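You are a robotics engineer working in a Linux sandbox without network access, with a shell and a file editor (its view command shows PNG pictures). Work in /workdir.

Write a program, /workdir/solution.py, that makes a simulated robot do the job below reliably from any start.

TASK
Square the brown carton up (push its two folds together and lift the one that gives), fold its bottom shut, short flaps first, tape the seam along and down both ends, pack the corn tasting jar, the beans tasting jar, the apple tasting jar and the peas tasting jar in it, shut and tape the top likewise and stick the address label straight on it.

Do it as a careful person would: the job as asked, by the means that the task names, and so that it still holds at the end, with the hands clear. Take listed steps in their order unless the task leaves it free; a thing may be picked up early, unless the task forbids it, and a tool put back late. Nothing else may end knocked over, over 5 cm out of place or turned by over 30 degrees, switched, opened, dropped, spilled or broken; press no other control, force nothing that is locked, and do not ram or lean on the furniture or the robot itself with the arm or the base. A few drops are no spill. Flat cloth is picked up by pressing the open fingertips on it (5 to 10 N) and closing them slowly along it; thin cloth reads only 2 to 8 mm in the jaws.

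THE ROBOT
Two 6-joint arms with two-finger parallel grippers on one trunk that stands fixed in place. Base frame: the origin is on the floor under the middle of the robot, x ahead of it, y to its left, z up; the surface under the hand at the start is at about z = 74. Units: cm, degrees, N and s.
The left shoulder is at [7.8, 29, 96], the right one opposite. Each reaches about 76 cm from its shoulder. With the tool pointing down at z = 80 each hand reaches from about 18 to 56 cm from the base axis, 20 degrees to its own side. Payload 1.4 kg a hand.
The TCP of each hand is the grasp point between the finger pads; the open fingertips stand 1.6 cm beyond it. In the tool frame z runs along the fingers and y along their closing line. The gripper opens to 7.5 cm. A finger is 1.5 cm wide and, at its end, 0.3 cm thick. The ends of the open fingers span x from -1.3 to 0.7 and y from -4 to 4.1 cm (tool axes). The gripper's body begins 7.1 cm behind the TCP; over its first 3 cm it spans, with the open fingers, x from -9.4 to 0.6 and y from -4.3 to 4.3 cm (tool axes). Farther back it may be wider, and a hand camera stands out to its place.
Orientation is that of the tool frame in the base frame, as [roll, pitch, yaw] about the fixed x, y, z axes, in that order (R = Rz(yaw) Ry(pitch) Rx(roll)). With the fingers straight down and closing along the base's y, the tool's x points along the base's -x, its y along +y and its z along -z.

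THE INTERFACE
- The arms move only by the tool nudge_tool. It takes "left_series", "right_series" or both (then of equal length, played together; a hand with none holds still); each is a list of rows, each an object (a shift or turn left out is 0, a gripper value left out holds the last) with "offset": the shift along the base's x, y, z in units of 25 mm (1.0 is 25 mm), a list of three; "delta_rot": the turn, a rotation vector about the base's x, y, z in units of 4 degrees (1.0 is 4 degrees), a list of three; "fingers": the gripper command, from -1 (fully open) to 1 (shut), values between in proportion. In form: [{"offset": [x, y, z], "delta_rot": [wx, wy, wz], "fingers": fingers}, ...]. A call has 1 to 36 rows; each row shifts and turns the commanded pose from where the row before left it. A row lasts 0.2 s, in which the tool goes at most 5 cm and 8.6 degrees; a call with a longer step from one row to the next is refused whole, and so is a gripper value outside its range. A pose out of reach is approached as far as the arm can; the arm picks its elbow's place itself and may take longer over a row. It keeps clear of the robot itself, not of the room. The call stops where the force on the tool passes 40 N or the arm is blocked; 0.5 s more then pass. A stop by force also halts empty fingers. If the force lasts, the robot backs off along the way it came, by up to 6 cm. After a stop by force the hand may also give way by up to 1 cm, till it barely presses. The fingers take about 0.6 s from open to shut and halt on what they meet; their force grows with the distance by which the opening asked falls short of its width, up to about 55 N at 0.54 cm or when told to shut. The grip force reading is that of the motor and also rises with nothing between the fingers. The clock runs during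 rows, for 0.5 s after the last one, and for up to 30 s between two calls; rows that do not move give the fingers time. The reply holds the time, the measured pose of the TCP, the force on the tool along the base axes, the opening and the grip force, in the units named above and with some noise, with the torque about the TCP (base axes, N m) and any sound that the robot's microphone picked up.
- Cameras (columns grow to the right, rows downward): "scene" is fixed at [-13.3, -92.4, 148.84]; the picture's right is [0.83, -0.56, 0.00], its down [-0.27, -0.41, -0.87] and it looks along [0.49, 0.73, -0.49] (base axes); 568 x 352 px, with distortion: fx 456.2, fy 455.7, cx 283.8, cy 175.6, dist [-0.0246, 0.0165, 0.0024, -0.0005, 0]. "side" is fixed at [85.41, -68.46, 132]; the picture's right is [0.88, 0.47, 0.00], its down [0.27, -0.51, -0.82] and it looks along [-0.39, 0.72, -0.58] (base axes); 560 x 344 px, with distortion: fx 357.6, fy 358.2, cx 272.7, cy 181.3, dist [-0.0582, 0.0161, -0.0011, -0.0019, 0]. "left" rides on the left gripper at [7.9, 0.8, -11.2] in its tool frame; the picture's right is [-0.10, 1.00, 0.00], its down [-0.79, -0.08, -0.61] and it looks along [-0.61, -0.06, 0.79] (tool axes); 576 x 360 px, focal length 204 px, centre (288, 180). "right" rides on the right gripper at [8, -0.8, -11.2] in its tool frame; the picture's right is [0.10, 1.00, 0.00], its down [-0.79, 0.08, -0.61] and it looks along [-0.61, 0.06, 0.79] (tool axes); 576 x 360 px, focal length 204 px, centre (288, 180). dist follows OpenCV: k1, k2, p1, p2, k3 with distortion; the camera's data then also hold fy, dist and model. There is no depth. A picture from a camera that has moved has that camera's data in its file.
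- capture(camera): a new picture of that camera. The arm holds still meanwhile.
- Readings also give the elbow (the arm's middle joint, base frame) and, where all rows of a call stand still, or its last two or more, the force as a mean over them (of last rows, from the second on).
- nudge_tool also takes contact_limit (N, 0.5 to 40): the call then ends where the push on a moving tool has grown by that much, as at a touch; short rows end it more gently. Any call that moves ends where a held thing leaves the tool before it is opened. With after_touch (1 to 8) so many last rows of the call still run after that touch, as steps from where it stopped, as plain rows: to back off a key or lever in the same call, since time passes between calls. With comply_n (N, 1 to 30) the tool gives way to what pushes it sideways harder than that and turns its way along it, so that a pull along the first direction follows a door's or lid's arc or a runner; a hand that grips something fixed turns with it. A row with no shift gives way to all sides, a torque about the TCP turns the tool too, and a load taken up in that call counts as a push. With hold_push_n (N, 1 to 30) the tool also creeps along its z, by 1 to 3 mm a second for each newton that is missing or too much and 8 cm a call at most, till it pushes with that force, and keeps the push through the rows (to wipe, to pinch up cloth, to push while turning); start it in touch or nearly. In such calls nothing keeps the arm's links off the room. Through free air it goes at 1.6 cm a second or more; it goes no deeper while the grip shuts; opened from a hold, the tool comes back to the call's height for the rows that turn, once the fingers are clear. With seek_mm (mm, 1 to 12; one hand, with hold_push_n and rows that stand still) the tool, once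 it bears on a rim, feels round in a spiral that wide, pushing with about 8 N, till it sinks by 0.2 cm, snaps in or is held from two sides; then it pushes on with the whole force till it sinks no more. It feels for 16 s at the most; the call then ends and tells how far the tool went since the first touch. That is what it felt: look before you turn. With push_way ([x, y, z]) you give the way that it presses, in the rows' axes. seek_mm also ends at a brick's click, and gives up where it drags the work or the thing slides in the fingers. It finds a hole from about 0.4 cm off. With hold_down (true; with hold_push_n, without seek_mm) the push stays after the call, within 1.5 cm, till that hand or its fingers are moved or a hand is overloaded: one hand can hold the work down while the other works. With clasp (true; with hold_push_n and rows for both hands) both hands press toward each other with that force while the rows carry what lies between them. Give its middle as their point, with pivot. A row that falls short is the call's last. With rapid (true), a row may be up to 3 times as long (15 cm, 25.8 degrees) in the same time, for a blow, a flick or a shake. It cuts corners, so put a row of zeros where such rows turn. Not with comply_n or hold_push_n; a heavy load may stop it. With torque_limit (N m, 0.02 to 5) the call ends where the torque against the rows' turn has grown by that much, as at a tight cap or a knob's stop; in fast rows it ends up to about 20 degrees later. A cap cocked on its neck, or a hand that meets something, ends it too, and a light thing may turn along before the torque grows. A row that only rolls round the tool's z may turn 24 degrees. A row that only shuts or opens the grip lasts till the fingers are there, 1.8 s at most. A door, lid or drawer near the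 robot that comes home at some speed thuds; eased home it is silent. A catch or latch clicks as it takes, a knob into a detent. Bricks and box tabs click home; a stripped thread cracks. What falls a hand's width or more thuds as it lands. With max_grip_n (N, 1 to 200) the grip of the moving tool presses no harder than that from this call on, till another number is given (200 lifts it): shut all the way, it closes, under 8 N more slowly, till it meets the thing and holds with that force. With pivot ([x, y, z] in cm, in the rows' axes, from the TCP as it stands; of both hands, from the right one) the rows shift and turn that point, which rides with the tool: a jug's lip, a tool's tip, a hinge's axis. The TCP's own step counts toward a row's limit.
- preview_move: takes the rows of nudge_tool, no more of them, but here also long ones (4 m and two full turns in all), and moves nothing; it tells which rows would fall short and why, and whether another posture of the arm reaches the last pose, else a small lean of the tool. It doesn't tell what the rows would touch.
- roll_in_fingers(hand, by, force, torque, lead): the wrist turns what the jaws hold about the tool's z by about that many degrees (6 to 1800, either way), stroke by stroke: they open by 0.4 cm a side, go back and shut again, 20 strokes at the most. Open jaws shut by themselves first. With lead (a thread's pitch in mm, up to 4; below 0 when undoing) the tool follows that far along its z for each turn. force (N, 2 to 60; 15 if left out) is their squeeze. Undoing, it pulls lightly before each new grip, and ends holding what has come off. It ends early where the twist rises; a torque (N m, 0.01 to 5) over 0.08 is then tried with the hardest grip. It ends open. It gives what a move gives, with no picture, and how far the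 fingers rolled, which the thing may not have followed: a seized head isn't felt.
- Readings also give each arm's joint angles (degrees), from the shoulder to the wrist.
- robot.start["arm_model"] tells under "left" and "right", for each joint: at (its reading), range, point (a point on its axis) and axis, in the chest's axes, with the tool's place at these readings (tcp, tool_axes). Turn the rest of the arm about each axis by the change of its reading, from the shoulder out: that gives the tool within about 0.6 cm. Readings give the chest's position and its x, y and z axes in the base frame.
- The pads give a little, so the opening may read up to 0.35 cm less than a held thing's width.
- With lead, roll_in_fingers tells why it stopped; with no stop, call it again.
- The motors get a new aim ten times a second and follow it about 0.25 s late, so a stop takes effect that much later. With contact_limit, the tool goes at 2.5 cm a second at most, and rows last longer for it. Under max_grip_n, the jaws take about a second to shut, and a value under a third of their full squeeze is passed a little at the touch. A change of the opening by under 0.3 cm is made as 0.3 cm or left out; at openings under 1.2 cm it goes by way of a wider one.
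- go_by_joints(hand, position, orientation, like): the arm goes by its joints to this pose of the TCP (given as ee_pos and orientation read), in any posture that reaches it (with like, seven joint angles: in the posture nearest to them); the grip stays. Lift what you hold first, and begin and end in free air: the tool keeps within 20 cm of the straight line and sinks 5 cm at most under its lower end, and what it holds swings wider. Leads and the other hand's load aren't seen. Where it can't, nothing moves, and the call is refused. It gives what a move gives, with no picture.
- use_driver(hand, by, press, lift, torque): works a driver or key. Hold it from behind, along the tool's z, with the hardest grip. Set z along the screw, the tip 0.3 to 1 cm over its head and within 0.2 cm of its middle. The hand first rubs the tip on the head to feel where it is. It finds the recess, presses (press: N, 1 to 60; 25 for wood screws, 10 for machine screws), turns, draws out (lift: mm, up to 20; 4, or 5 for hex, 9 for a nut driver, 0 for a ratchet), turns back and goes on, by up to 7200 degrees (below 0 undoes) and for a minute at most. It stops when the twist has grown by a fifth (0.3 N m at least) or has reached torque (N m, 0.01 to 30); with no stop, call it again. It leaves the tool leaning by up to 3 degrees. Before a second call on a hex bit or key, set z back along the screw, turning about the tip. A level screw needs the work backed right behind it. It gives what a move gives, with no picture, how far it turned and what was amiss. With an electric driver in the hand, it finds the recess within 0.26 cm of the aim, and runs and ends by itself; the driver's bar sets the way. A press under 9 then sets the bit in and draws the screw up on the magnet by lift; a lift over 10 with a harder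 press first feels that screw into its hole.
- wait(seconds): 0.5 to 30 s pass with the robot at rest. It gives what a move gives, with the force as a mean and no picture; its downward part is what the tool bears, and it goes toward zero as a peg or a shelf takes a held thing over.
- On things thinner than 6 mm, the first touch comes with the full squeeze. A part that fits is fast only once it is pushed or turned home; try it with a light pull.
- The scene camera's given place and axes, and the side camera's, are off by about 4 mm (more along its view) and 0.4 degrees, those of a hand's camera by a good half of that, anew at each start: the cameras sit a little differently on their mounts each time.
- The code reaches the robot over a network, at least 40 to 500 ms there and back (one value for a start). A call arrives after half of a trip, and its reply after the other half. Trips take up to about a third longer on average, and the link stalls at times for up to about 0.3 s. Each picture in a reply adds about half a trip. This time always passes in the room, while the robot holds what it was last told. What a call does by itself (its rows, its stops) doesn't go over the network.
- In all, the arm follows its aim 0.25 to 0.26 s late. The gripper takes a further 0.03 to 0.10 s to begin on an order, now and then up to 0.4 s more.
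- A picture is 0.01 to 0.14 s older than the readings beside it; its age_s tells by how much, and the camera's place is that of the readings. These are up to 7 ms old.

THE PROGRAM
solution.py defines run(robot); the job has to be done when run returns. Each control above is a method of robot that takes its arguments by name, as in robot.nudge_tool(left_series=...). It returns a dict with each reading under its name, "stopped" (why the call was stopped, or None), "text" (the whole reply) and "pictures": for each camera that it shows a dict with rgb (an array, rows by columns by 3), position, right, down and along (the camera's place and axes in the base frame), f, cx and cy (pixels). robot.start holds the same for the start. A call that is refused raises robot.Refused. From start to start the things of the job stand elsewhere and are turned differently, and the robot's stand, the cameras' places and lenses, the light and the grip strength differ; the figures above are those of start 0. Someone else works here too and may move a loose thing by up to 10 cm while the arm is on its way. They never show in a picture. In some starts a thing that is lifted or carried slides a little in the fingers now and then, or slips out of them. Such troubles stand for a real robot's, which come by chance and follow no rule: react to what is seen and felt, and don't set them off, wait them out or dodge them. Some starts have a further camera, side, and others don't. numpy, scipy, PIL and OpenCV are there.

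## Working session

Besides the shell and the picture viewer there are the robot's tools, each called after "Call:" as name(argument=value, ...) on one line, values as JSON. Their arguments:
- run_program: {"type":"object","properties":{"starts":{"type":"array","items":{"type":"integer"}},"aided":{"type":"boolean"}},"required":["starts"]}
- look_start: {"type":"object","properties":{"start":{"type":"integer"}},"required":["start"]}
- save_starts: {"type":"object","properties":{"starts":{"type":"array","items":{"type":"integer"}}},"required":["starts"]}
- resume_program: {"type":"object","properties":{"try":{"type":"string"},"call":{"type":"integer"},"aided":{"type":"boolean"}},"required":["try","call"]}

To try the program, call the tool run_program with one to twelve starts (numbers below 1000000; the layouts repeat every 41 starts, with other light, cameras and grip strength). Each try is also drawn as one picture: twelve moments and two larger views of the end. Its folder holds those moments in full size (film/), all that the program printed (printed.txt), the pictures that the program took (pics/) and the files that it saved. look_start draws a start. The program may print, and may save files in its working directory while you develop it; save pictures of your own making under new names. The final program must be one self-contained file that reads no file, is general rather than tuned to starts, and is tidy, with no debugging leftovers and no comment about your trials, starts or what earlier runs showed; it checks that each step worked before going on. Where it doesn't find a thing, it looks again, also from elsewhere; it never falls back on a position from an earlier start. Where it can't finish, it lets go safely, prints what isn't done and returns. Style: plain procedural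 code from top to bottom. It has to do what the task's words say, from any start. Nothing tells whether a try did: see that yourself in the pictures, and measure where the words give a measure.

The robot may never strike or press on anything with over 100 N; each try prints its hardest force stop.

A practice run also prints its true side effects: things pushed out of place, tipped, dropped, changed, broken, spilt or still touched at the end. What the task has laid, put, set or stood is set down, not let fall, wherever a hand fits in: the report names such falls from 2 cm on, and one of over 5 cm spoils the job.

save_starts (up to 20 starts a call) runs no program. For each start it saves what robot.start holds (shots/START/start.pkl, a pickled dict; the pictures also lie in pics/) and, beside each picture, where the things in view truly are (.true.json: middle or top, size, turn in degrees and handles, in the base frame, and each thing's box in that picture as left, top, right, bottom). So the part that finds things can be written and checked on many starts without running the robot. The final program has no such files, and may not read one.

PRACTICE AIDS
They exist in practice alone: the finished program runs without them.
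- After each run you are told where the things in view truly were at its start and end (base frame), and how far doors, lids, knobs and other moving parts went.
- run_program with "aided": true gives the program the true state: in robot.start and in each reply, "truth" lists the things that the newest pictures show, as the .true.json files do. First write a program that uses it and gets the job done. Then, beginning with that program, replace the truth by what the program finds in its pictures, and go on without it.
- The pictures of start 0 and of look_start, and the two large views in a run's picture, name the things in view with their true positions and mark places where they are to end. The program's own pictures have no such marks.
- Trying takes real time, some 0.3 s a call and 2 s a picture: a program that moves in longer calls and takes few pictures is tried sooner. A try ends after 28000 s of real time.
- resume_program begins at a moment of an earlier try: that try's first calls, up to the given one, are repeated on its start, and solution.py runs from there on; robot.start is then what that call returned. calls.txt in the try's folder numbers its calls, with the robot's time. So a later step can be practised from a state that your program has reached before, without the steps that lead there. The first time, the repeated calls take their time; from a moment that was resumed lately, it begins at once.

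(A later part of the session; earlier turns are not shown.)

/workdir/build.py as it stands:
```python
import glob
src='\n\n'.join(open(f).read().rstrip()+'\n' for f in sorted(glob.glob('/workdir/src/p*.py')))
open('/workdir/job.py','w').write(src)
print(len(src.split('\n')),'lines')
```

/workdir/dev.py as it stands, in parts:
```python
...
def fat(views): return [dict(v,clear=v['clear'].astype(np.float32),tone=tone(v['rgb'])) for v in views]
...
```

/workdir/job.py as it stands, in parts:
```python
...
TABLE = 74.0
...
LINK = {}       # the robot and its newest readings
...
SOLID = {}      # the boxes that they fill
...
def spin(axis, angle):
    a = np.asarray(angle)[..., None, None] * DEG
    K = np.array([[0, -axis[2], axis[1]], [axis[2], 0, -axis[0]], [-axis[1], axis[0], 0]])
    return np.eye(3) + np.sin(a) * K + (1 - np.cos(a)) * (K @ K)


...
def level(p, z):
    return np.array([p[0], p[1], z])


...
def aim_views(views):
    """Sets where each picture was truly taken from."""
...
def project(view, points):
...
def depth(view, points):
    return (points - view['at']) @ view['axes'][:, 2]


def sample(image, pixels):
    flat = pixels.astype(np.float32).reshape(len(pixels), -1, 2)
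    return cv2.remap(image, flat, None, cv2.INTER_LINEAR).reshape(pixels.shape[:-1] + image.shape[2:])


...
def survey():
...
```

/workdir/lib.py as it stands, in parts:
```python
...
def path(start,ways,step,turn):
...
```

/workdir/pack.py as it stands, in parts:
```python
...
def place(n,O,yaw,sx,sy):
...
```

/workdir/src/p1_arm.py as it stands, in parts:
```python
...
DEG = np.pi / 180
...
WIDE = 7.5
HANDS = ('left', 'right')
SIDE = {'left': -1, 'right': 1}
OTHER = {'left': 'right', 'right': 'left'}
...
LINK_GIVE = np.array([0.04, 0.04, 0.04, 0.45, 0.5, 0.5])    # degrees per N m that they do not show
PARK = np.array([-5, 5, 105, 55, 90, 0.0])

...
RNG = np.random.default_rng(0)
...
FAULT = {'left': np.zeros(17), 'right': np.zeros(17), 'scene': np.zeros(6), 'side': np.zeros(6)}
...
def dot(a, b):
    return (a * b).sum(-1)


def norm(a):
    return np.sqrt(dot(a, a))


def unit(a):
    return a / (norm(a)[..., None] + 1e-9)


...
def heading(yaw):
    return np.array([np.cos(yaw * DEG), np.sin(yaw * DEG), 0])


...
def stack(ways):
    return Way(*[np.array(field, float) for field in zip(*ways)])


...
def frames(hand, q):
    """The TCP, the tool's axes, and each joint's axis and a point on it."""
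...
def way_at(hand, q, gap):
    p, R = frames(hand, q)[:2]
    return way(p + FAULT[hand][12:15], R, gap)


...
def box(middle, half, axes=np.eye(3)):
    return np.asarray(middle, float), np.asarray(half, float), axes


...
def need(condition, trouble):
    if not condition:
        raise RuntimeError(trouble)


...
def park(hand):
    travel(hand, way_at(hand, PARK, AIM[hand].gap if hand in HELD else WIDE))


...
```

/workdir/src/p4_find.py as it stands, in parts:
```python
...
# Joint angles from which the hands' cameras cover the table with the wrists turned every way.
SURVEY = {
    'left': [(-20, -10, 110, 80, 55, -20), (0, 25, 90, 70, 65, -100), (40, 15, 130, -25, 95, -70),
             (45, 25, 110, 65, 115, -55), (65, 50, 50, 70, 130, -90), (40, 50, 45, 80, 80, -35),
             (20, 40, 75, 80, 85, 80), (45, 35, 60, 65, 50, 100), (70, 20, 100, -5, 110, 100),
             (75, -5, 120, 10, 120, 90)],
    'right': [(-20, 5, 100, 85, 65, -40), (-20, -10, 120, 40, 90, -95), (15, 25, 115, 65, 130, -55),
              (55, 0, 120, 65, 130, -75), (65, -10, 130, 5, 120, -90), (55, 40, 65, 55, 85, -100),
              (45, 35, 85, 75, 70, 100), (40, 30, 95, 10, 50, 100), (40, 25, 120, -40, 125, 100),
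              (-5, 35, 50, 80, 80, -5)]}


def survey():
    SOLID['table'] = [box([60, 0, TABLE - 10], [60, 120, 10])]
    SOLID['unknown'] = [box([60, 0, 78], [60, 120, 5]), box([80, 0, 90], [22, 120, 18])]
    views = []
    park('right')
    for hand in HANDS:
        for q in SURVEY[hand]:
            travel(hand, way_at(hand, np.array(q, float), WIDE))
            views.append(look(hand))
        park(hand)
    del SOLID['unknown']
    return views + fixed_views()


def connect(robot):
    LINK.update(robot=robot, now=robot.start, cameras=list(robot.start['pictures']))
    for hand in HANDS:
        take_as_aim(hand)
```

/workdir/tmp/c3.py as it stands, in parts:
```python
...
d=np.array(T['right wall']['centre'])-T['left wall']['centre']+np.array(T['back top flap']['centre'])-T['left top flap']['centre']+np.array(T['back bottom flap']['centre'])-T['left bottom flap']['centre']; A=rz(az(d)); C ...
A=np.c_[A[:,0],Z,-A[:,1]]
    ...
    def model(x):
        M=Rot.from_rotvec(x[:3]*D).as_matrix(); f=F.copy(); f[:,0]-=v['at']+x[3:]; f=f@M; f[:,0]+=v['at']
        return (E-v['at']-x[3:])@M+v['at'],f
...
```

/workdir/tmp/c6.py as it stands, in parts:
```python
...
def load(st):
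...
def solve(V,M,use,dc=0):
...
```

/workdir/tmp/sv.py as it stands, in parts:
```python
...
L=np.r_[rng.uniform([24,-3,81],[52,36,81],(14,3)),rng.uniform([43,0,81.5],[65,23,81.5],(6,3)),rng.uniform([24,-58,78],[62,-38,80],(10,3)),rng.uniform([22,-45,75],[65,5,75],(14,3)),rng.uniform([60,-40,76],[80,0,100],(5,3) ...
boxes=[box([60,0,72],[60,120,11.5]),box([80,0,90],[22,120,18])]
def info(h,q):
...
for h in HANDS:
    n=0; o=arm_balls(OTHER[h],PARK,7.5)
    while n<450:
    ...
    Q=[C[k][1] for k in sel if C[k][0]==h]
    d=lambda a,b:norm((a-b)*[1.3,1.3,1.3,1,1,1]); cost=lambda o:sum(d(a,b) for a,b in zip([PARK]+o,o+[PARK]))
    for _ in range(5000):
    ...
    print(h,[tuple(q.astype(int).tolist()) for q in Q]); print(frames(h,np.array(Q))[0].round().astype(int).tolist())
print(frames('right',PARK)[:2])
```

View /workdir/tmp/m.png

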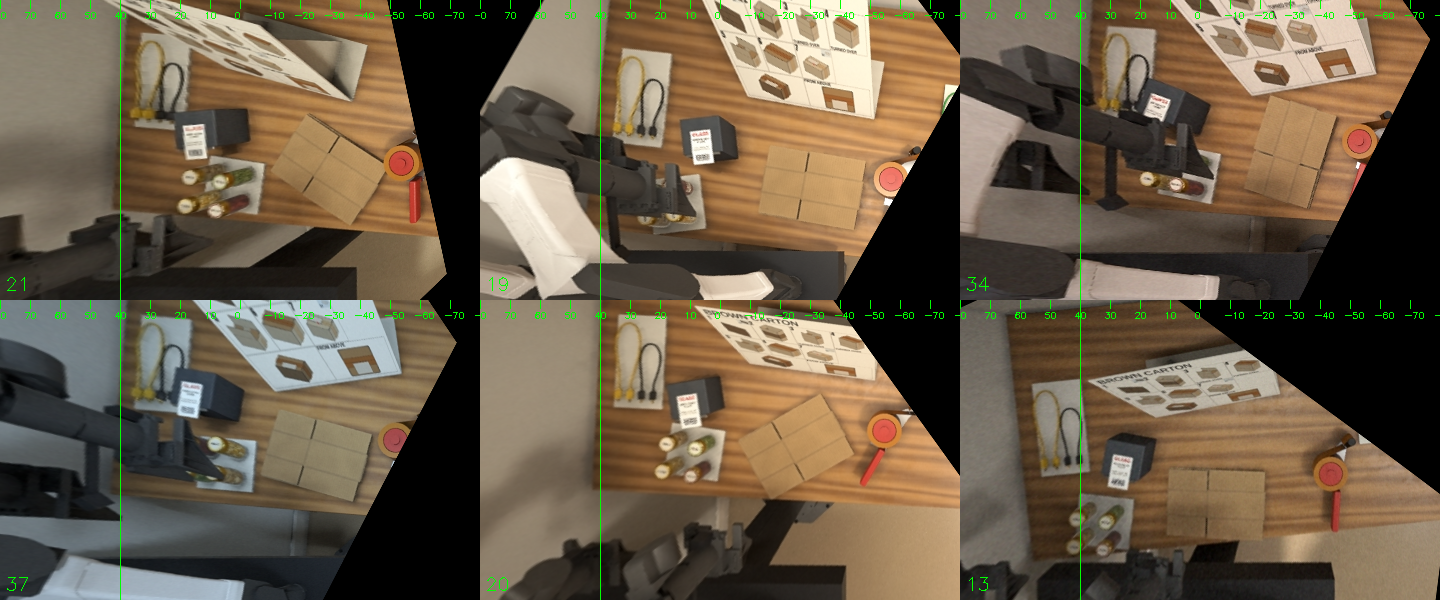

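```bash
cd /workdir && python3 - <<'E'
s=open('src/p1_arm.py').read()
s=s.replace("PARK = np.array([-5, 5, 105, 55, 90, 0.0])","PARK = {'left': np.array([6, -10, 115, 55, 90, 0.0]), 'right': np.array([-20, -10, 115, 55, 90, 0.0])}").replace("way_at(hand, PARK, ","way_at(hand, PARK[hand], ")
open('src/p1_arm.py','w').write(s)
s=open('tmp/sv.py').read()
s=s.replace("[22,120,18])]","[22,120,18]),box([50,48,100],[80,10,60])]").replace("OTHER[h],PARK,","OTHER[h],PARK[OTHER[h]],").replace("[PARK]+o,o+[PARK]","[PARK[h]]+o,o+[PARK[h]]").replace("print(frames('right',PARK)[:2])","print([frames(h,PARK[h])[0] for h in HANDS])")
open('tmp/sv.py','w').write(s)
E
cat > src/p3_fit.py <<'E'
# ---------------------------------------------------------------- shapes and their edges in the pictures

def pieces(corners, counts):
    """A line through the corners, cut into so many pieces a side."""
    corners = np.asarray(corners, float)
    sides = zip(corners, corners[1:], np.broadcast_to(counts, len(corners) - 1))
    points = np.concatenate([np.linspace(a, b, n, endpoint=False) for a, b, n in sides] + [corners[-1:]])
    return np.stack([points[:-1], points[1:]], 1)


def joined(shapes):
    """A shape is a pair: pieces of its edges, and the rectangles (corner, side, side) that may hide them."""
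    return tuple(np.concatenate(part) for part in zip(*shapes))


def placed(shape, origin, axes):
    return shape[0] @ axes.T + origin, shape[1] @ axes.T + np.outer(X, origin)


def ring(middle, radius, count=12):
    return pieces([middle + radius * heading(a) for a in np.linspace(0, 360, count + 1)], 1), np.zeros((0, 3, 3))


def block(middle, half):
    middle, sides = np.asarray(middle, float), np.diag(half)
    square = np.array([(1, 1, 0), (-1, 1, 0), (-1, -1, 0), (1, -1, 0), (1, 1, 0)])
    counts = [max(2, int(0.8 * half[k % 2])) for k in range(4)]
    edges = [pieces(middle + (square + s * Z) * half, counts) for s in ((1, -1) if half[2] > 0.1 else (1,))]
    if half[2] > 1.5:
        edges += [pieces(middle + np.array([c - Z, c + Z]) * half, 3) for c in square[:4]]
    faces = [[middle + s * sides[k] - sides[k - 1] - sides[k - 2], 2 * sides[k - 1], 2 * sides[k - 2]]
             for k in range(3) for s in (1, -1)]
    return np.concatenate(edges), np.array(faces)


def unblocked(eye, points, faces):
    corner, a, b = faces.swapaxes(0, 1)
    normal, ray = unit(np.cross(a, b)), points - eye
    t = dot(corner - eye, normal) / (ray @ normal.T + 1e-9)
    hit = eye + t[..., None] * ray[:, None] - corner
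    inside = np.maximum(np.abs(dot(hit, a) / dot(a, a) - 0.5), np.abs(dot(hit, b) / dot(b, b) - 0.5)) < 0.5
    return ~((t > 0) & (t < 1) & inside & (np.abs(dot(points[:, None] - corner, normal)) > 0.1)).any(1)


def profiles(view, shape, span):
    """For the edge pieces in sight: their numbers, their normals, and the picture's edge strength along these."""
    edges, faces = shape
    middles = edges.mean(1)
    pixels, ahead = project(view, middles), depth(view, middles)
    run = np.diff(project(view, edges), axis=1)[:, 0]
    inside = (pixels > 0).all(1) & (pixels < view['clear'].shape[::-1]).all(1)
    seen = np.flatnonzero(inside & (ahead > 3) & (norm(run) > 2) & unblocked(view['at'], middles, faces))
    along, length = unit(run[seen]), np.minimum(norm(run[seen]), 14)[:, None]
    normal = along[:, ::-1] * [-1, 1]
    if not len(seen):
        return seen, normal, np.zeros((0, 2 * span + 1))
    line = pixels[seen, None] + np.arange(-span - 4, span + 5)[:, None] * normal[:, None]
    strip = line[:, :, None] + np.linspace(-0.45, 0.45, 7)[:, None] * (length * along)[:, None, None]
    tone = sample(view['tone'], strip).mean(2)
    free = ~maximum_filter1d(sample(view['clear'], line) < ahead[seen, None], 9, axis=1)[:, 4:-4]
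    step = norm(tone[:, 2:] - tone[:, :-2])
    step = np.maximum(step[:, 3:-3] - 0.8 * np.minimum(step[:, :-6], step[:, 6:]) - 0.012, 0) * free
    peak = maximum_filter1d(step, 5, axis=1)
    strength = step ** 2 / (peak + 1e-6) / (peak + 0.06) * np.sqrt(length / 14)
    keep = free.mean(1) > 0.3
    return seen[keep], normal[keep], strength[keep]


def best_shift(strength, slopes, start, scale):
    """The change of the parameters, in their spreads, that lays the most pieces on edges, and the share that do."""
    rows = np.arange(len(strength), dtype=np.float32)
    blurred = {w: gaussian_filter1d(maximum_filter1d(strength, w), 0.35 * w + 0.2).astype(np.float32)
               for w in (1, 3, 5, 9)}

    def worth(width, shifts):
        columns = (shifts @ slopes.T + strength.shape[1] // 2).astype(np.float32)
        hits = cv2.remap(blurred[width], columns, np.tile(rows, (len(shifts), 1)), cv2.INTER_LINEAR)
        return hits.sum(1) - 0.5 * dot(start + shifts, start + shifts)

    found = []
    for widest in (9, 5, 3):
        mean, spread = np.zeros(len(start)), np.eye(len(start)) * scale ** 2
        for turn in range(16):
            shifts = RNG.multivariate_normal(mean, spread, 1500 if turn < 3 else 400)
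            pixels = np.sqrt(dot(slopes @ spread, slopes).mean())
            width = 1 if pixels < 1.5 or turn > 12 else min(widest, 3 if pixels < 4 else 5 if pixels < 9 else 9)
            best = shifts[np.argsort(-worth(width, shifts))[:40]]
            mean, spread = best.mean(0), 0.75 * np.cov(best.T) + 0.2 * spread
        found.append(mean)
    shift = found[np.argmax(worth(1, np.array(found)))]
    return shift, worth(3, shift[None])[0] / (len(strength) + 4)


def fit(views, model, guess, spread, scales=(1, 0.4, 0.12)):
    """The parameters near the guess that lay the model's edges on those in the pictures, and how well (0 to 1)."""
    x, steps = np.array(guess, float), np.diag(spread)[np.nonzero(spread)]
    gone = np.zeros(len(steps))
    for scale in scales:
        shape = model(x)
        middles = shape[0].mean(1)
        varied = np.array([model(x + 0.05 * step)[0].mean(1) for step in steps])
        strength, slopes = [], []
        for view in views:
            seen, normal, profile = profiles(view, shape, int(10 + 50 * scale))
            strength.append(profile)
            slopes.append(dot(project(view, varied[:, seen]) - project(view, middles[seen]), normal).T / 0.05)
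        if sum(map(len, strength)) < 8:
            return x, 0
        shift, score = best_shift(np.concatenate(strength), np.concatenate(slopes), gone, scale)
        x, gone = x + shift @ steps, gone + shift
    return x, score


# ---------------------------------------------------------------- calibration

ARM_SPREAD = [0.5, 0.5, 0.5, 2.5, 2, 2] + [0.25] * 3 + [0.2] * 3 + [0.6, 0.4, 0.4] + [0.4, 0.6]
FAULT_SPREAD = np.array(2 * ARM_SPREAD + [0.4] * 12)


def match_features(views):
    """Spots seen in two pictures: the pictures' numbers and the rays to the spot in each camera's axes."""
    sift = cv2.SIFT_create(900, contrastThreshold=0.015)
    rays, marks, pairs, paired = [], [], [], []
    for view in views:
        mask = cv2.erode((view['clear'] > 900).astype(np.uint8), np.ones((9, 9)))
        spots, mark = sift.detectAndCompute(cv2.cvtColor(view['rgb'], cv2.COLOR_RGB2GRAY), mask)
        need(len(spots) > 2, 'the %s camera shows nothing' % view['camera'])
        flat = (np.array([[s.pt] for s in spots]) - 0.25 - view['centre']) / view['focus']
        rays.append(unit(np.c_[cv2.undistortPoints(flat, np.eye(3), view['dist'])[:, 0], np.ones(len(spots))]))
        marks.append(np.sqrt(mark / mark.sum(1, keepdims=True)))
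    for a, b in combinations(range(len(views)), 2):
        unlike = 1 - marks[a] @ marks[b].T
        partner, two = unlike.argmin(1), np.partition(unlike, 1, axis=1)
        sure = (two[:, 0] < 0.55 * two[:, 1]) & (unlike.argmin(0)[partner] == np.arange(len(partner)))
        pairs += [(a, b)] * sure.sum()
        paired.append(np.stack([rays[a][sure], rays[b][partner[sure]]], 1))
    return np.array(pairs), np.concatenate(paired)


def sight_lines(views, matches):
    pairs, rays = matches
    at, axes = np.array([v['at'] for v in views]), np.array([v['axes'] for v in views])
    return at[pairs.T], np.einsum('knij,nkj->kni', axes[pairs.T], rays)


def mismatch(views, matches):
    """By how many degrees the two sight lines to each spot miss each other."""
    at, (a, b) = sight_lines(views, matches)
    base = at[1] - at[0]
    slack = np.hypot(norm(np.cross(a, np.cross(b, base))), norm(np.cross(b, np.cross(base, a))))
    return dot(base, np.cross(a, b)) / (slack + 1e-9) / DEG


def adjust(views, misfit, tolerances, x=(), spread=()):
    """Sets the faults of arms and cameras, and the parameters x, so that the misfit (degrees) is least."""
    def errors(values):
        FAULT.update(zip(FAULT, np.split(values[:46], [17, 34, 40])))
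        aim_views(views)
        return misfit(values[46:])

    values = np.concatenate([*FAULT.values(), x])
    prior, spread = np.r_[np.zeros(46), x], np.r_[FAULT_SPREAD, spread]
    for turn, tolerance in enumerate(tolerances):
        error = errors(values)
        if turn % 4 == 0:
            slopes = np.array([errors(values + 0.01 * step) - error for step in np.eye(len(values))]) / 0.01
        weighted = slopes / (2 * tolerance * (1 + (error / tolerance / 1.5) ** 2)) ** 2
        values = values - np.linalg.solve(weighted @ slopes.T + np.diag(spread ** -2.0),
                                          weighted @ error + (values - prior) / spread ** 2)
    errors(values)
    return values[46:]
E
python3 build.py; python3 tmp/sv.py | tail -6
cat > tmp/t.py <<'E'
import sys; sys.path.insert(0,'/workdir')
from dev import *
for s in (0,3,9,13,19,34,36):
    V,T=pickle.load(open('runs/067_start%d/survey.pkl'%s,'rb')); V=fat(V); t=time.time()
    for k in FAULT: FAULT[k]=FAULT[k]*0
    M=match_features(V); t1=time.time()
    adjust(V,lambda x:mismatch(V,M),(3,3,2,1.5,1,.7,.5,.35,.25,.2,.15,.15,.15,.15,.15)); r=mismatch(V,M)
    print(s,len(V),len(r),(abs(r)<.15).sum(),'%.3f %.1f %.1f'%(np.median(abs(r[abs(r)<.6])),t1-t,time.time()-t1),FAULT['left'][:6],FAULT['right'][:6])
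    pickle.dump((dict(FAULT),M),open('tmp/f_%d.pkl'%s,'wb'))
E
python3 tmp/t.py
```

```text
719 lines
0.12570419400244287 [ 6  5  7  5  7  6  6  5  5  7  7  7  6  5  8  5  6  7  8  5  5  5  6  4  5  7  5  7  7  4 10  9  5  7 10  8  7  7  5  6  7  6  6  8  5  5  5  7  8]
left [(5, 5, 100, 80, 80, 35), (45, 50, 55, 60, 100, 80), (75, -5, 120, 10, 120, 90), (60, 5, 130, 60, 125, -50), (40, 15, 130, -25, 95, -70), (5, 0, 120, 10, 55, -90), (70, 50, 45, 55, 110, -95), (65, 50, 50, 70, 130, -90), (45, 40, 70, 70, 120, -90), (25, 30, 90, 85, 95, -50)]
[[29, 23, 99], [43, -8, 89], [22, -11, 104], [26, 20, 92], [46, 4, 92], [50, 20, 100], [35, -21, 98], [40, -10, 98], [46, 7, 94], [32, 23, 92]]
right [(-25, 0, 125, 50, 55, -50), (-15, 20, 70, 70, 90, -85), (15, 25, 115, 65, 130, -55), (35, 35, 75, 80, 130, -80), (60, 0, 95, 80, 115, -105), (60, 30, 110, -20, 125, -95), (40, 25, 120, -40, 125, 100), (40, 45, 70, 45, 55, 105), (45, 35, 85, 75, 70, 100), (-15, 15, 105, 70, 65, 95)]
[[31, -34, 90], [47, -45, 104], [32, -37, 90], [46, -19, 98], [30, -10, 106], [43, 8, 95], [52, 1, 98], [38, 14, 93], [25, 3, 90], [38, -27, 94]]
[array([32.56, 27.21, 97.36]), array([ 31.09, -39.13,  97.36])]
0 22 2230 787 0.083 1.0 0.3 [-0.14  0.38  0.07  1.59  0.93 -2.07] [ 0.13  0.37 -0.81 -0.33  0.06 -0.92]
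3 22 2501 988 0.070 1.2 0.3 [ 0.06  0.2   0.02  2.3   1.51 -1.05] [ 0.23  0.22 -0.16 -2.27 -1.16 -0.38]
9 22 2381 859 0.069 1.1 0.3 [-0.19  0.01  0.45 -3.41 -2.01  0.77] [ 0.08  0.22 -0.05  1.05  1.44  2.39]
13 22 2146 867 0.067 1.1 0.3 [ 0.24  0.25 -0.07  0.44  0.82 -0.8 ] [ 0.26  0.37  0.42  0.15 -0.19  0.82]
19 22 2079 869 0.067 1.1 0.3 [ 0.33  0.22  0.12 -0.97  1.11 -0.94] [-0.27  0.01  0.13 -1.26 -0.97 -1.88]
34 22 1939 637 0.079 1.1 0.3 [ 0.23  0.46 -0.16 -1.2   0.68 -4.56] [0.1  0.33 0.15 0.71 0.78 3.56]
36 22 2016 810 0.070 1.0 0.3 [-0.77  0.12 -0.08 -1.32 -3.59 -0.21] [-0.48  0.16 -0.24 -2.97 -1.91  0.24]
```

```bash
cd /workdir && python3 - <<'E'
s=open('src/p4_find.py').read()
a=s.index("SURVEY = {"); b=s.index("def survey")
s=s[:a]+'''SURVEY = {
    'left': [(5, 5, 100, 80, 80, 35), (45, 50, 55, 60, 100, 80), (75, -5, 120, 10, 120, 90),
             (60, 5, 130, 60, 125, -50), (40, 15, 130, -25, 95, -70), (5, 0, 120, 10, 55, -90),
             (70, 50, 45, 55, 110, -95), (65, 50, 50, 70, 130, -90), (45, 40, 70, 70, 120, -90),
             (25, 30, 90, 82, 95, -50)],
    'right': [(-25, 0, 125, 50, 55, -50), (-15, 20, 70, 70, 90, -85), (15, 25, 115, 65, 130, -55),
              (35, 35, 75, 80, 130, -80), (60, 0, 95, 80, 115, -105), (60, 30, 110, -20, 125, -95),
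              (40, 25, 120, -40, 125, 100), (40, 45, 70, 45, 55, 105), (45, 35, 85, 75, 70, 100),
              (-15, 15, 105, 70, 65, 95)]}


GRAIN = 0.4


def plan_view(views, middle, reach):
    """A grid on the level round the middle, and the median tone that the views show there, less the table's."""
    axes = [np.arange(-r, r, GRAIN) for r in np.broadcast_to(reach, 2)]
    grid = middle + np.stack(np.meshgrid(*axes, 0, indexing='ij'), -1)[:, :, 0]
    layers = []
    for view in views:
        pixels, ahead = project(view, grid), depth(view, grid)
        seen = (ahead > 3) & (sample(view['clear'], pixels) > 990) & (unit(view['at'] - grid)[..., 2] > 0.4)
        layers.append(np.where(seen[..., None], sample(view['tone'], pixels) - LINK['wood'][view['camera']], 99))
    layers = np.sort(layers, axis=0)
    count = (layers < 99).sum(0, keepdims=True)
    median = sum(np.take_along_axis(layers, k // 2, 0)[0] for k in (np.maximum(count - 1, 0), count)) / 2
    return grid, np.where(count[0] > 0, median, 0)


def learn_wood(views):
    """Notes the tone that the table has in each camera."""
    LINK['wood'] = {camera: np.zeros(3) for camera in FAULT}
    for camera in LINK['cameras']:
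        tone = plan_view([v for v in views if v['camera'] == camera], np.array([50, -10, TABLE]), (18, 50))[1]
        tone = tone[tone.any(-1)]
        redness = np.argsort(tone[:, 1])
        LINK['wood'][camera] = np.median(tone[redness[len(tone) // 2:]], axis=0)


'''+s[b:]
s=s.replace("    SOLID['unknown'] =","    SOLID['wall'] = [box([50, 48, 100], [80, 10, 60])]\n    SOLID['unknown'] =")
open('src/p4_find.py','w').write(s)
E
python3 build.py; cat > tmp/t.py <<'E'
import sys; sys.path.insert(0,'/workdir')
from dev import *
rows=[]
def rgb(t): 
    g=t[...,0]+np.log(125); return np.clip(np.exp(np.dstack([g-(t[...,2]+.8)/1.5,g,g+(t[...,1]+1.1)/3]))-12,0,255).astype(np.uint8)[::-1,::-1]
def gray(x): return np.repeat(np.clip(128+x,0,255).astype(np.uint8)[::-1,::-1,None],3,2)
for s in (0,9,19,36):
    V,T=pickle.load(open('runs/067_start%d/survey.pkl'%s,'rb')); V=fat(V); F,M=pickle.load(open('tmp/f_%d.pkl'%s,'rb')); FAULT.update(F); aim_views(V)
    LINK['cameras']=sorted({v['camera'] for v in V}); t=time.time(); learn_wood(V); print(LINK['wood'])
    a=plan_view(V,np.array([48,0,74.8]),(42,70))[1]; b=plan_view(V,np.array([48,0,81]),(42,70))[1]; print(time.time()-t)
    rows.append(np.hstack([rgb(a),gray(a[...,1]*160),rgb(b),gray(b[...,2]*160)]))
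cv2.imwrite('tmp/m.png',np.vstack(rows))
E
python3 tmp/t.py
```

```text
748 lines
{'left': array([4.81, 0.96, 0.58]), 'right': array([4.72, 0.94, 0.58]), 'scene': array([4.72, 1.05, 0.63]), 'side': array([4.59, 1.  , 0.6 ])}
0.50661301612854
{'left': array([4.92, 0.93, 0.66]), 'right': array([4.9 , 1.07, 0.7 ]), 'scene': array([4.69, 1.07, 0.69]), 'side': array([4.75, 1.03, 0.73])}
0.44975876808166504
{'left': array([4.82, 0.97, 0.66]), 'right': array([4.98, 0.81, 0.63]), 'scene': array([4.91, 0.93, 0.64]), 'side': array([4.72, 0.95, 0.63])}
0.4344320297241211
{'left': array([4.85, 1.18, 0.67]), 'right': array([4.87, 0.98, 0.62]), 'scene': array([4.86, 0.93, 0.59]), 'side': array([4.61, 1.06, 0.64])}
0.4499218463897705
```

View /workdir/tmp/m.png

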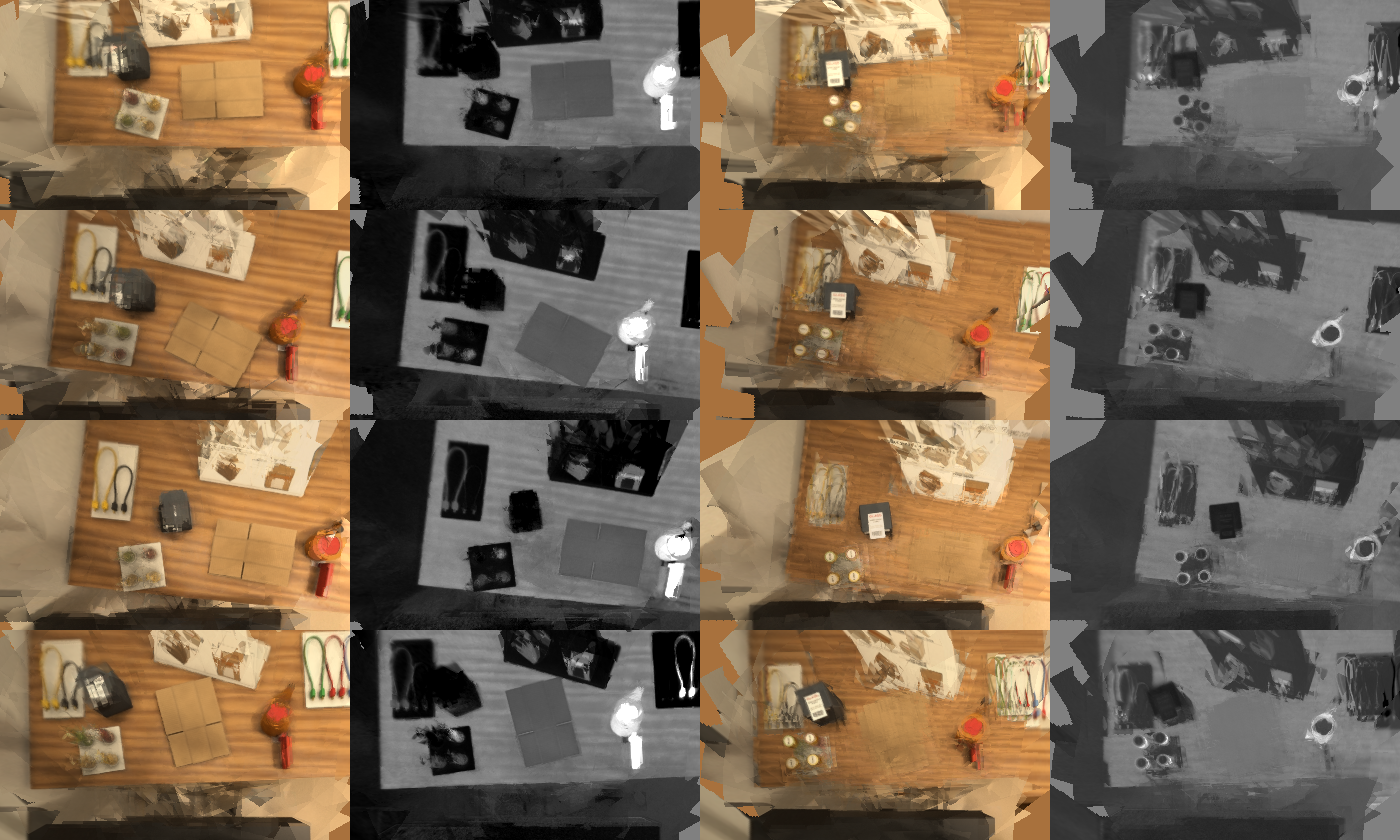

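```bash
cd /workdir && sed -n 1,14p tmp/c3.py; cat > tmp/t.py <<'E'
import sys; sys.path.insert(0,'/workdir')
from dev import *
def rgb(t): 
    g=t[...,0]+np.log(125); return np.clip(np.exp(np.dstack([g-(t[...,2]+.65)/1.5,g,g+(t[...,1]+1)/3]))-12,0,255).astype(np.uint8)[::-1,::-1].copy()
s=36
V,T=pickle.load(open('runs/067_start%d/survey.pkl'%s,'rb')); V=fat(V); F,M=pickle.load(open('tmp/f_%d.pkl'%s,'rb')); FAULT.update(F); aim_views(V)
LINK['cameras']=sorted({v['camera'] for v in V}); learn_wood(V); job.GRAIN=0.06; ims=[]
for n,zs,r in (('red tape gun',(77.6,78.6,79.6),(18,8)),('address label',(80.6,81.5),(18,8))):
    t=T[n]; A=spin(Z,t['yaw']+(90 if 'label' in n else 0)); c=level(t['centre'],0)
    W=[dict(v,at=(v['at']-c)@A,axes=A.T@v['axes']) for v in V if norm(v['at']-t['centre'])<48]
    for z in zs:
        im=rgb(plan_view(W,z*Z,r)[1])
        for a in range(-16,18,2):
            for b in range(-6,8,2): cv2.circle(im,(int((8-b)/.06),int((18-a)/.06)),1+(a==0 and b==0),(255,255,0),-1)
        ims.append(im)
cv2.imwrite('tmp/m.png',np.hstack(ims)); print(T['red tape gun'],T['address label'],T['label feeder'],[k for k in T if 'flap' not in k])
E
python3 tmp/t.py
```

```text
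import sys; sys.path.insert(0,'/workdir')
from lib import *; from see import *
st=sys.argv[1]
out,T,am=pickle.load(open('runs/%s/cal.pkl'%st,'rb'))
d=np.array(T['right wall']['centre'])-T['left wall']['centre']+np.array(T['back top flap']['centre'])-T['left top flap']['centre']+np.array(T['back bottom flap']['centre'])-T['left bottom flap']['centre']; A=rz(az(d)); C=np.array([*T['brown carton']['centre'][:2],74])
A=np.c_[A[:,0],Z,-A[:,1]]
P=[carton_shape(C+6.75*A[:,0]+0.585*Z,A,2,np.zeros(8))]
b=T['tasting jar board']; P.append(block_shape(np.array(b['centre']),b['yaw'],np.array(b['size'])/2))
b=T['address label']; P.append(block_shape(np.array(b['centre']),b['yaw'],[3,5,0.01])); P.append(block_shape(np.array([*b['centre'][:2],77.6])+3.55*dirn(b['yaw']+90),b['yaw'],[6,5.5,3.6]))
for n,t in T.items():
    if n.endswith('jar'):
        c=np.array([*t['centre'][:2],81]); P.append((ring(c,2.15),np.array([[c-2.6*dirn(a)-0.2*Z,5.2*dirn(a),-6*Z] for a in (0,60,120)])))
E,F=joined(P); res=[]; ims=[]
for e in out[:-1]:
{'name': 'red tape gun', 'centre': [48.8, -41.2, 76.9], 'size': [30.7, 12.5, 5.8], 'yaw': 3.0, 'tilt': 0, 'foot_top_z': [74.0, 79.8], 'handles': [[39.6, -43.5, 76.9]], 'call': 45} {'name': 'address label', 'centre': [58.7, 23.4, 81.5], 'size': [6.0, 10.0, 0.0], 'yaw': -69.0, 'tilt': 0, 'foot_top_z': [81.4, 81.6], 'call': 45} {'name': 'label feeder', 'centre': [61.8, 24.6, 77.7], 'size': [12.0, 11.8, 7.5], 'yaw': -69.0, 'tilt': 0, 'foot_top_z': [74.0, 81.5], 'call': 45} ['brown carton', 'corn tasting jar', 'inside', 'beans tasting jar', 'apple tasting jar', 'peas tasting jar', 'address label', 'left wall', 'tasting jar board', 'back wall', 'label feeder', 'red tape gun', 'green hose plug', 'black hose plug', 'yellow hose plug']
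```

View /workdir/tmp/m.png

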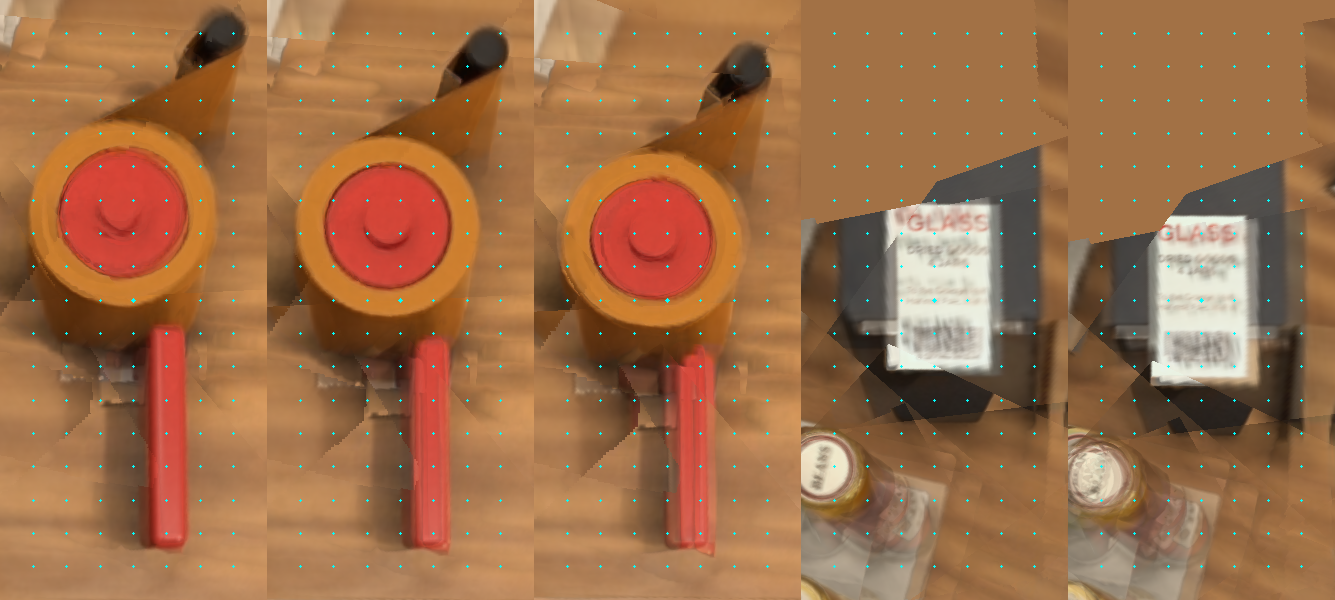

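```bash
cd /workdir && python3 - <<'E'
s=open('src/p4_find.py').read()
b=s.index("def survey")
s=s[:b]+'''def spot(grid, values, pattern, reach, yaws):
    """The place and turn (x, y, yaw) at which the values most exceed, inside a pattern, those round it."""
    offsets = np.arange(-int(reach / GRAIN), int(reach / GRAIN) + 1) * GRAIN
    cells = np.stack(np.meshgrid(offsets, offsets, 0, indexing='ij'), -1)[:, :, 0]
    found = []
    for yaw in yaws:
        inside, outside = pattern(cells @ heading(yaw), cells @ heading(yaw + 90))
        outside = outside & ~inside
        match = cv2.filter2D(values, -1, inside / inside.sum() - outside / outside.sum(), borderType=cv2.BORDER_CONSTANT)
        found.append((match.max(), *grid.reshape(-1, 3)[match.argmax(), :2], yaw))
    return np.array(max(found)[1:])


def within(u, v, half_u, half_v):
    return (np.abs(u) < half_u) & (np.abs(v) < half_v)


def carton_shape(shear, flaps):
    """The carton about its middle, its long side along x; the flaps' folds are given for +z, then for -z."""
    a, b = 9.5 * X, 6.75 * heading(shear)
    corners, edges, faces = [a - b, a + b, b - a, -a - b, a - b], [], []
    for k, (p, q) in enumerate(zip(corners, corners[1:])):
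        along, half, count = unit(q - p), HINGE[k % 2], 5 + 2 * (k % 2)
        out = np.cross(along, Z)
        faces.append([p + 0.175 * out - half * Z, q - p, 2 * half * Z])
        edges += [pieces([c + 0.35 * out - half * Z, c + 0.35 * out + half * Z], 3) for c in (p, q)]
        for up, fold in ((Z, flaps[k] * DEG), (-Z, flaps[k + 4] * DEG)):
            reach, skin = FLAP * (np.cos(fold) * up - np.sin(fold) * out), 0.175 * (np.cos(fold) * out + np.sin(fold) * up)
            ends = np.array([p + 0.15 * along, q - 0.15 * along]) + 0.175 * out + half * up
            rim = np.array([ends[0], ends[0] + reach, ends[1] + reach, ends[1]])
            faces.append([ends[0], ends[1] - ends[0], reach])
            edges += [pieces(rim + skin, [3, count, 3]), pieces(rim - skin, [3, count, 3]), pieces(ends + skin, count)]
    return np.concatenate(edges), np.array(faces)


Kind = namedtuple('Kind', 'height sign pattern reach yaws shape boxes')
KINDS = {
    'flat carton': Kind(
        75.0, lambda light, red, yellow: np.exp(-((red + 0.45) / 0.2) ** 2),
        lambda u, v: (within(u, v, 16.4, 11.2), within(u, v, 18.4, 13.2)), 23, range(-160, 20, 4),
        placed(carton_shape(2, np.zeros(8)), 74.585 * Z, spin(X, 90)), [((0, 0, 74.6), (16.5, 11.4, 0.6))]),
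    'board': Kind(
        74.8, lambda light, red, yellow: np.clip(-red, 0.4, 0.9) * (light > -0.6),
        lambda u, v: (within(u, v, 9, 8.5), within(u, v, 11, 10.5)), 16, range(0, 180, 5),
        block((0, 0, 74.4), (9, 8.5, 0.4)), [((0, 0, 74.4), (9, 8.5, 0.4))]),
    'jar': Kind(
        81.0, lambda light, red, yellow: np.clip(light, -0.2, 1) - 0.3 * np.clip(red, -1, 0),
        lambda u, v: (np.hypot(u, v) < 2.3, np.abs(np.hypot(u, v) - 3.3) < 0.6), 5, [0],
        ring(81 * Z, 2.15), [((0, 0, 77.5), (2.5, 2.5, 3.5))]),
    'label': Kind(
        81.5, lambda light, red, yellow: light,
        lambda u, v: (within(u, v, 5, 3), within(u - 3, v, 5.5, 5.8)), 11, range(-60, 61, 5),
        joined([block((0, 0, 81.5), (5, 3, 0.01)), block((3.55, 0, 77.6), (5.5, 6, 3.6))]),
        [((3.3, 0, 77.7), (5.9, 6, 3.75))]),
    'gun': Kind(
        78.8, lambda light, red, yellow: np.clip(red - yellow, 0.3, 1.3),
        lambda u, v: ((np.hypot(u - 3.9, v - 1) < 3.5) | within(u + 9, v + 1.9, 5.5, 1),
                      (np.hypot(u - 3.9, v - 1) < 6.5) | within(u + 9, v + 1.9, 8, 4)), 19, range(-60, 61, 4),
        joined([ring((3.9, 1, 79.3), 3.75), ring((3.9, 1, 79.3), 5.3), block((-8.9, -1.85, 76.1), (6.4, 1.15, 2))]),
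        [((3.9, 1, 76.9), (5.3, 5.3, 2.9)), ((11, -3, 76.9), (4.4, 3.3, 2.9)), ((-8, -1.9, 76), (7.4, 1.3, 2.2))]),
    'placard': Kind(
        74.8, lambda light, red, yellow: np.clip(-red, 0.5, 0.9) * (light > -0.3),
        lambda u, v: (within(u - 2.5, v, 2.5, 21), within(u - 1, v, 4, 24)), 26, range(-40, 41, 3),
        placed(block((0, 0, 15), (0.05, 21, 15)), 74.3 * Z, spin(Y, 30)), []),
    'corner': Kind(
        TABLE, lambda light, red, yellow: np.clip(red, -0.6, 0),
        lambda u, v: (within(u - 20, v + 2, 20, 2) | within(u - 2, v + 30, 2, 30),
                      within(u - 18, v, 22, 4) | within(u, v + 28, 4, 32)), 61, range(-14, 15, 2),
        (pieces([(40, 0, TABLE), (0, 0, TABLE), (0, -100, TABLE)], [8, 25]), np.zeros((0, 3, 3))), []),
}


def shape_at(kind, place):
    return placed(KINDS[kind].shape, level(place, 0), spin(Z, place[2]))


def search(views, kind, middle, reach):
    """Roughly where a thing of this kind lies near the middle."""
    k = KINDS[kind]
    grid, tone = plan_view(views, level(middle, k.height), reach)
    return spot(grid, k.sign(*np.moveaxis(tone, -1, 0)), k.pattern, k.reach, k.yaws)


def settle(views, kind, place):
    """Exactly where it lies, and how well its edges agree."""
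    spread = [0.6, 0.6, 0 if kind == 'jar' else 3]
    turns = (0, 180) if kind == 'flat carton' else (0,)
    return max((fit(views, lambda x: shape_at(kind, x), place + turn * Z, spread, (1, 0.3)) for turn in turns),
               key=lambda result: result[1])


def calibrate(views, matches, things):
    """Refines the faults by the edges of things (kind, place) whose sizes and heights are known."""
    def middles(x):
        return np.concatenate([shape_at(kind, place)[0].mean(1) for (kind, _), place in zip(things, x.reshape(-1, 3))])

    def misfit(x):
        points = middles(x)
        off = [(dot(project(v, points[seen]), normal) - found) / v['focus'][0] / DEG for v, seen, normal, found in marks]
        return np.concatenate([mismatch(views, matches)] + off)

    x = np.concatenate([place for _, place in things])
    for span, tolerances in ((8, (0.8, 0.5, 0.3, 0.3)), (4, (0.3, 0.2, 0.15, 0.15)), (3, (0.15, 0.12, 0.12, 0.12))):
        shape = joined([shape_at(kind, place) for (kind, _), place in zip(things, x.reshape(-1, 3))])
        marks, offsets = [], np.arange(-span, span + 1)
        for view in views:
            seen, normal, strength = profiles(view, shape, span)
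            peak = offsets[np.argmax(strength * np.exp(-(offsets / span) ** 2), axis=1)]
            strength = strength * (np.abs(offsets - peak[:, None]) < 2) + 1e-9
            found = dot(project(view, shape[0][seen].mean(1)), normal) + strength @ offsets / strength.sum(1)
            sharp = strength.max(1) > 0.2
            marks.append((view, seen[sharp], normal[sharp], found[sharp]))
        x = adjust(views, misfit, tolerances, x, [1, 1, 3] * len(things))
    return x.reshape(-1, 3)


'''+s[b:]
open('src/p4_find.py','w').write(s)
s=open('src/p1_arm.py').read()
s=s.replace("HANDS = (","HINGE = (4.18, 4.57)    # from the carton's middle to the hinges of its short and its long flaps\nFLAP = 6.85\nHANDS = (",1)
open('src/p1_arm.py','w').write(s)
E
cat >> dev.py <<'E'
def true_places(T):
    P={}
    if 'inside' in T:
        i=T['inside']; P['flat carton']=np.r_[(np.array(i['top'])+4*heading(i['yaw']+90)+6.75*heading(i['yaw']))[:2],i['yaw']]
    for k,n,d in [('board','tasting jar board',0),('label','address label',90),('gun','red tape gun',0)]+[(j,j+' tasting jar',0) for j in ('corn','beans','apple','peas')]:
        if n in T: P[k]=np.r_[T[n]['centre'][:2],T[n]['yaw']+d]
    return P
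E
python3 build.py; cat > tmp/t.py <<'E'
import sys; sys.path.insert(0,'/workdir')
from dev import *
for s in (0,3,9,13,19,34,36):
    V,T=pickle.load(open('runs/067_start%d/survey.pkl'%s,'rb')); V=fat(V); F,M=pickle.load(open('tmp/f_%d.pkl'%s,'rb')); FAULT.update(F); aim_views(V)
    LINK['cameras']=sorted({v['camera'] for v in V}); learn_wood(V); P=true_places(T); t=time.time(); th=[]; out=[]
    for k,m,r in (('flat carton',(45,-18),(34,42)),('label',(54,12),(24,24)),('gun',(45,-48),(32,22)),('placard',(68,-22),(24,42)),('corner',(42,22),(36,56))):
        x0=search(V,k,m,r); x,sc=settle(V,k,x0); th.append((k,x)); out.append('%.2f'%sc)
    for j in ('corn','beans','apple','peas'):
        x,sc=settle(V,'jar',search(V,'jar',P[j],7)); th.append(('jar',x)); out.append('%.2f'%sc)
    pl=th.pop(3); t1=time.time(); x=calibrate(V,M,th); print(s,*out,'%.1f %.1f'%(t1-t,time.time()-t1),pl[1],x[3])
    print('   ',*[(a-P[n]).round(1)[:3 if i<3 else 2] for i,(a,n) in enumerate(zip(x,('flat carton','label','gun',None,'corn','beans','apple','peas'))) if n])
    def gun(p): return placed(joined([ring(p[:3],p[3]),ring(p[:3],p[4]),block(p[5:8],p[8:11])]),level(x[2],0),spin(Z,x[2][2]))
    g=fit(V,gun,[3.9,1,79.3,3.75,5.3,-8.9,-1.85,76.1,6.4,1.15,2],[.2,.2,.3,.1,.1,.2,.1,.2,.15,.1,.2],(1,.3))[0]
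    p=fit(V,lambda p:placed(placed((pieces([(0,-p[5],p[4]),(0,-p[5],0),(0,p[5],0),(0,p[5],p[4]),(0,-p[5],p[4])],12),np.zeros((0,3,3))),74.3*Z,spin(Y,p[3])),level(p,0),spin(Z,p[2])),np.r_[pl[1],30,30,21],[.5,.5,1,8,3,.7],(1,1,.3))[0]
    print('    ',g,p[3:]); pickle.dump((dict(FAULT),x),open('tmp/g_%d.pkl'%s,'wb'))
E
python3 tmp/t.py
```

```text
866 lines
0 0.18 0.46 0.44 0.23 0.56 0.44 0.37 0.43 0.43 2.4 0.7 [44.1  -1.13 -7.6 ] [31.68 49.99 -0.39]
    [-34.5 -25.5  -3.3] [-0.1  0.3  0.8] [-0.4  0.3 -0.7] [-0.2  0.3] [-0.7  0.3] [-0.3  0.4] [0.2 0.1]
     [ 3.9   1.   79.29  3.75  5.49 -8.43 -1.85 76.4   6.3   1.02  1.9 ] [37.39 23.92 20.54]
3 0.43 0.48 0.46 0.18 0.57 0.47 0.42 0.43 0.46 2.8 0.7 [ 43.6  -14.64   4.83] [23.18 53.71 -3.9 ]
    [-0.2  0.3 -0.4] [-0.5  0.5  1.4] [-0.1  0.2  0.6] [-0.4  0.5] [0.  0.2] [-0.4  0.3] [-0.3  0.5]
     [ 3.89  0.87 79.18  3.83  5.57 -8.66 -1.85 76.33  6.44  1.02  1.95] [32.   25.67 22.02]
9 0.23 0.52 0.49 0.14 0.57 0.40 0.42 0.44 0.45 2.5 0.7 [ 43.11 -17.48  -4.29] [27.01 51.92 -6.24]
    [-25.4  23.6 200.2] [ 0.2 -0.2  0.2] [-0.4 -0.1 -0.6] [ 0.3 -0. ] [-0.3  0. ] [ 0.3 -0.2] [ 0.1 -0.1]
     [ 3.77  1.01 79.35  3.81  5.54 -8.68 -1.89 76.53  6.44  0.9   1.91] [26.7  28.48 19.9 ]
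13 0.21 0.53 0.43 0.26 0.55 0.42 0.46 0.42 0.44 2.7 0.7 [43.18 -6.17 -0.14] [11.38 56.34  5.94]
    [ -7.9 -40.5  -3.7] [-0.5  0.4  0.6] [-0.5  0.3  0.9] [-0.4  0.3] [-0.5  0.1] [-0.5  0.1] [-0.5  0.4]
     [ 3.82  0.82 79.09  3.81  5.51 -8.7  -1.88 76.62  6.45  0.96  1.58] [27.09 23.21 21.3 ]
19 0.21 0.57 0.37 0.17 0.61 0.46 0.47 0.45 0.47 3.0 0.7 [ 42.81 -42.3    2.74] [23.45 43.6  -5.86]
    [-15.8  38.1 190.5] [-0.1  0.1 -0.5] [-0.2  0.9 -9.2] [-0.  -0.2] [-0.4 -0.2] [-0.2  0.4] [-0.1  0.3]
     [ 3.85  0.92 79.33  3.8   5.48 -8.52 -1.82 76.29  6.27  1.16  2.25] [28.52 29.6  21.23]
34 0.17 0.42 0.38 0.20 0.60 0.41 0.44 0.42 0.42 3.1 0.7 [43.64 -2.08 -6.45] [31.86 42.09 -3.91]
    [-29.3 -13.  -69.2] [-0.3  0.2  0.7] [-0.5  0.3 -0.4] [-0.3  0.3] [-0.6  0.5] [-0.3  0.1] [-0.3  0.6]
     [ 3.97  0.81 79.14  3.82  5.53 -8.63 -1.83 76.31  6.42  0.97  1.99] [39.79 24.23 20.31]
36 0.15 0.46 0.46 0.17 0.61 0.47 0.40 0.39 0.41 2.5 0.7 [46.05 -1.1  -1.35] [26.15 58.54  2.4 ]
    [ -29.   -37.5 -105.8] [ 0.7  0.1 -0.3] [ 0.4 -0.2 -0.1] [0.6 0.2] [ 0.5 -0.5] [0.4 0.2] [0.5 0.1]
     [ 3.84  1.   79.18  3.83  5.52 -8.6  -1.85 76.33  6.4   0.96  1.93] [41.84 23.24 20.9 ]
```

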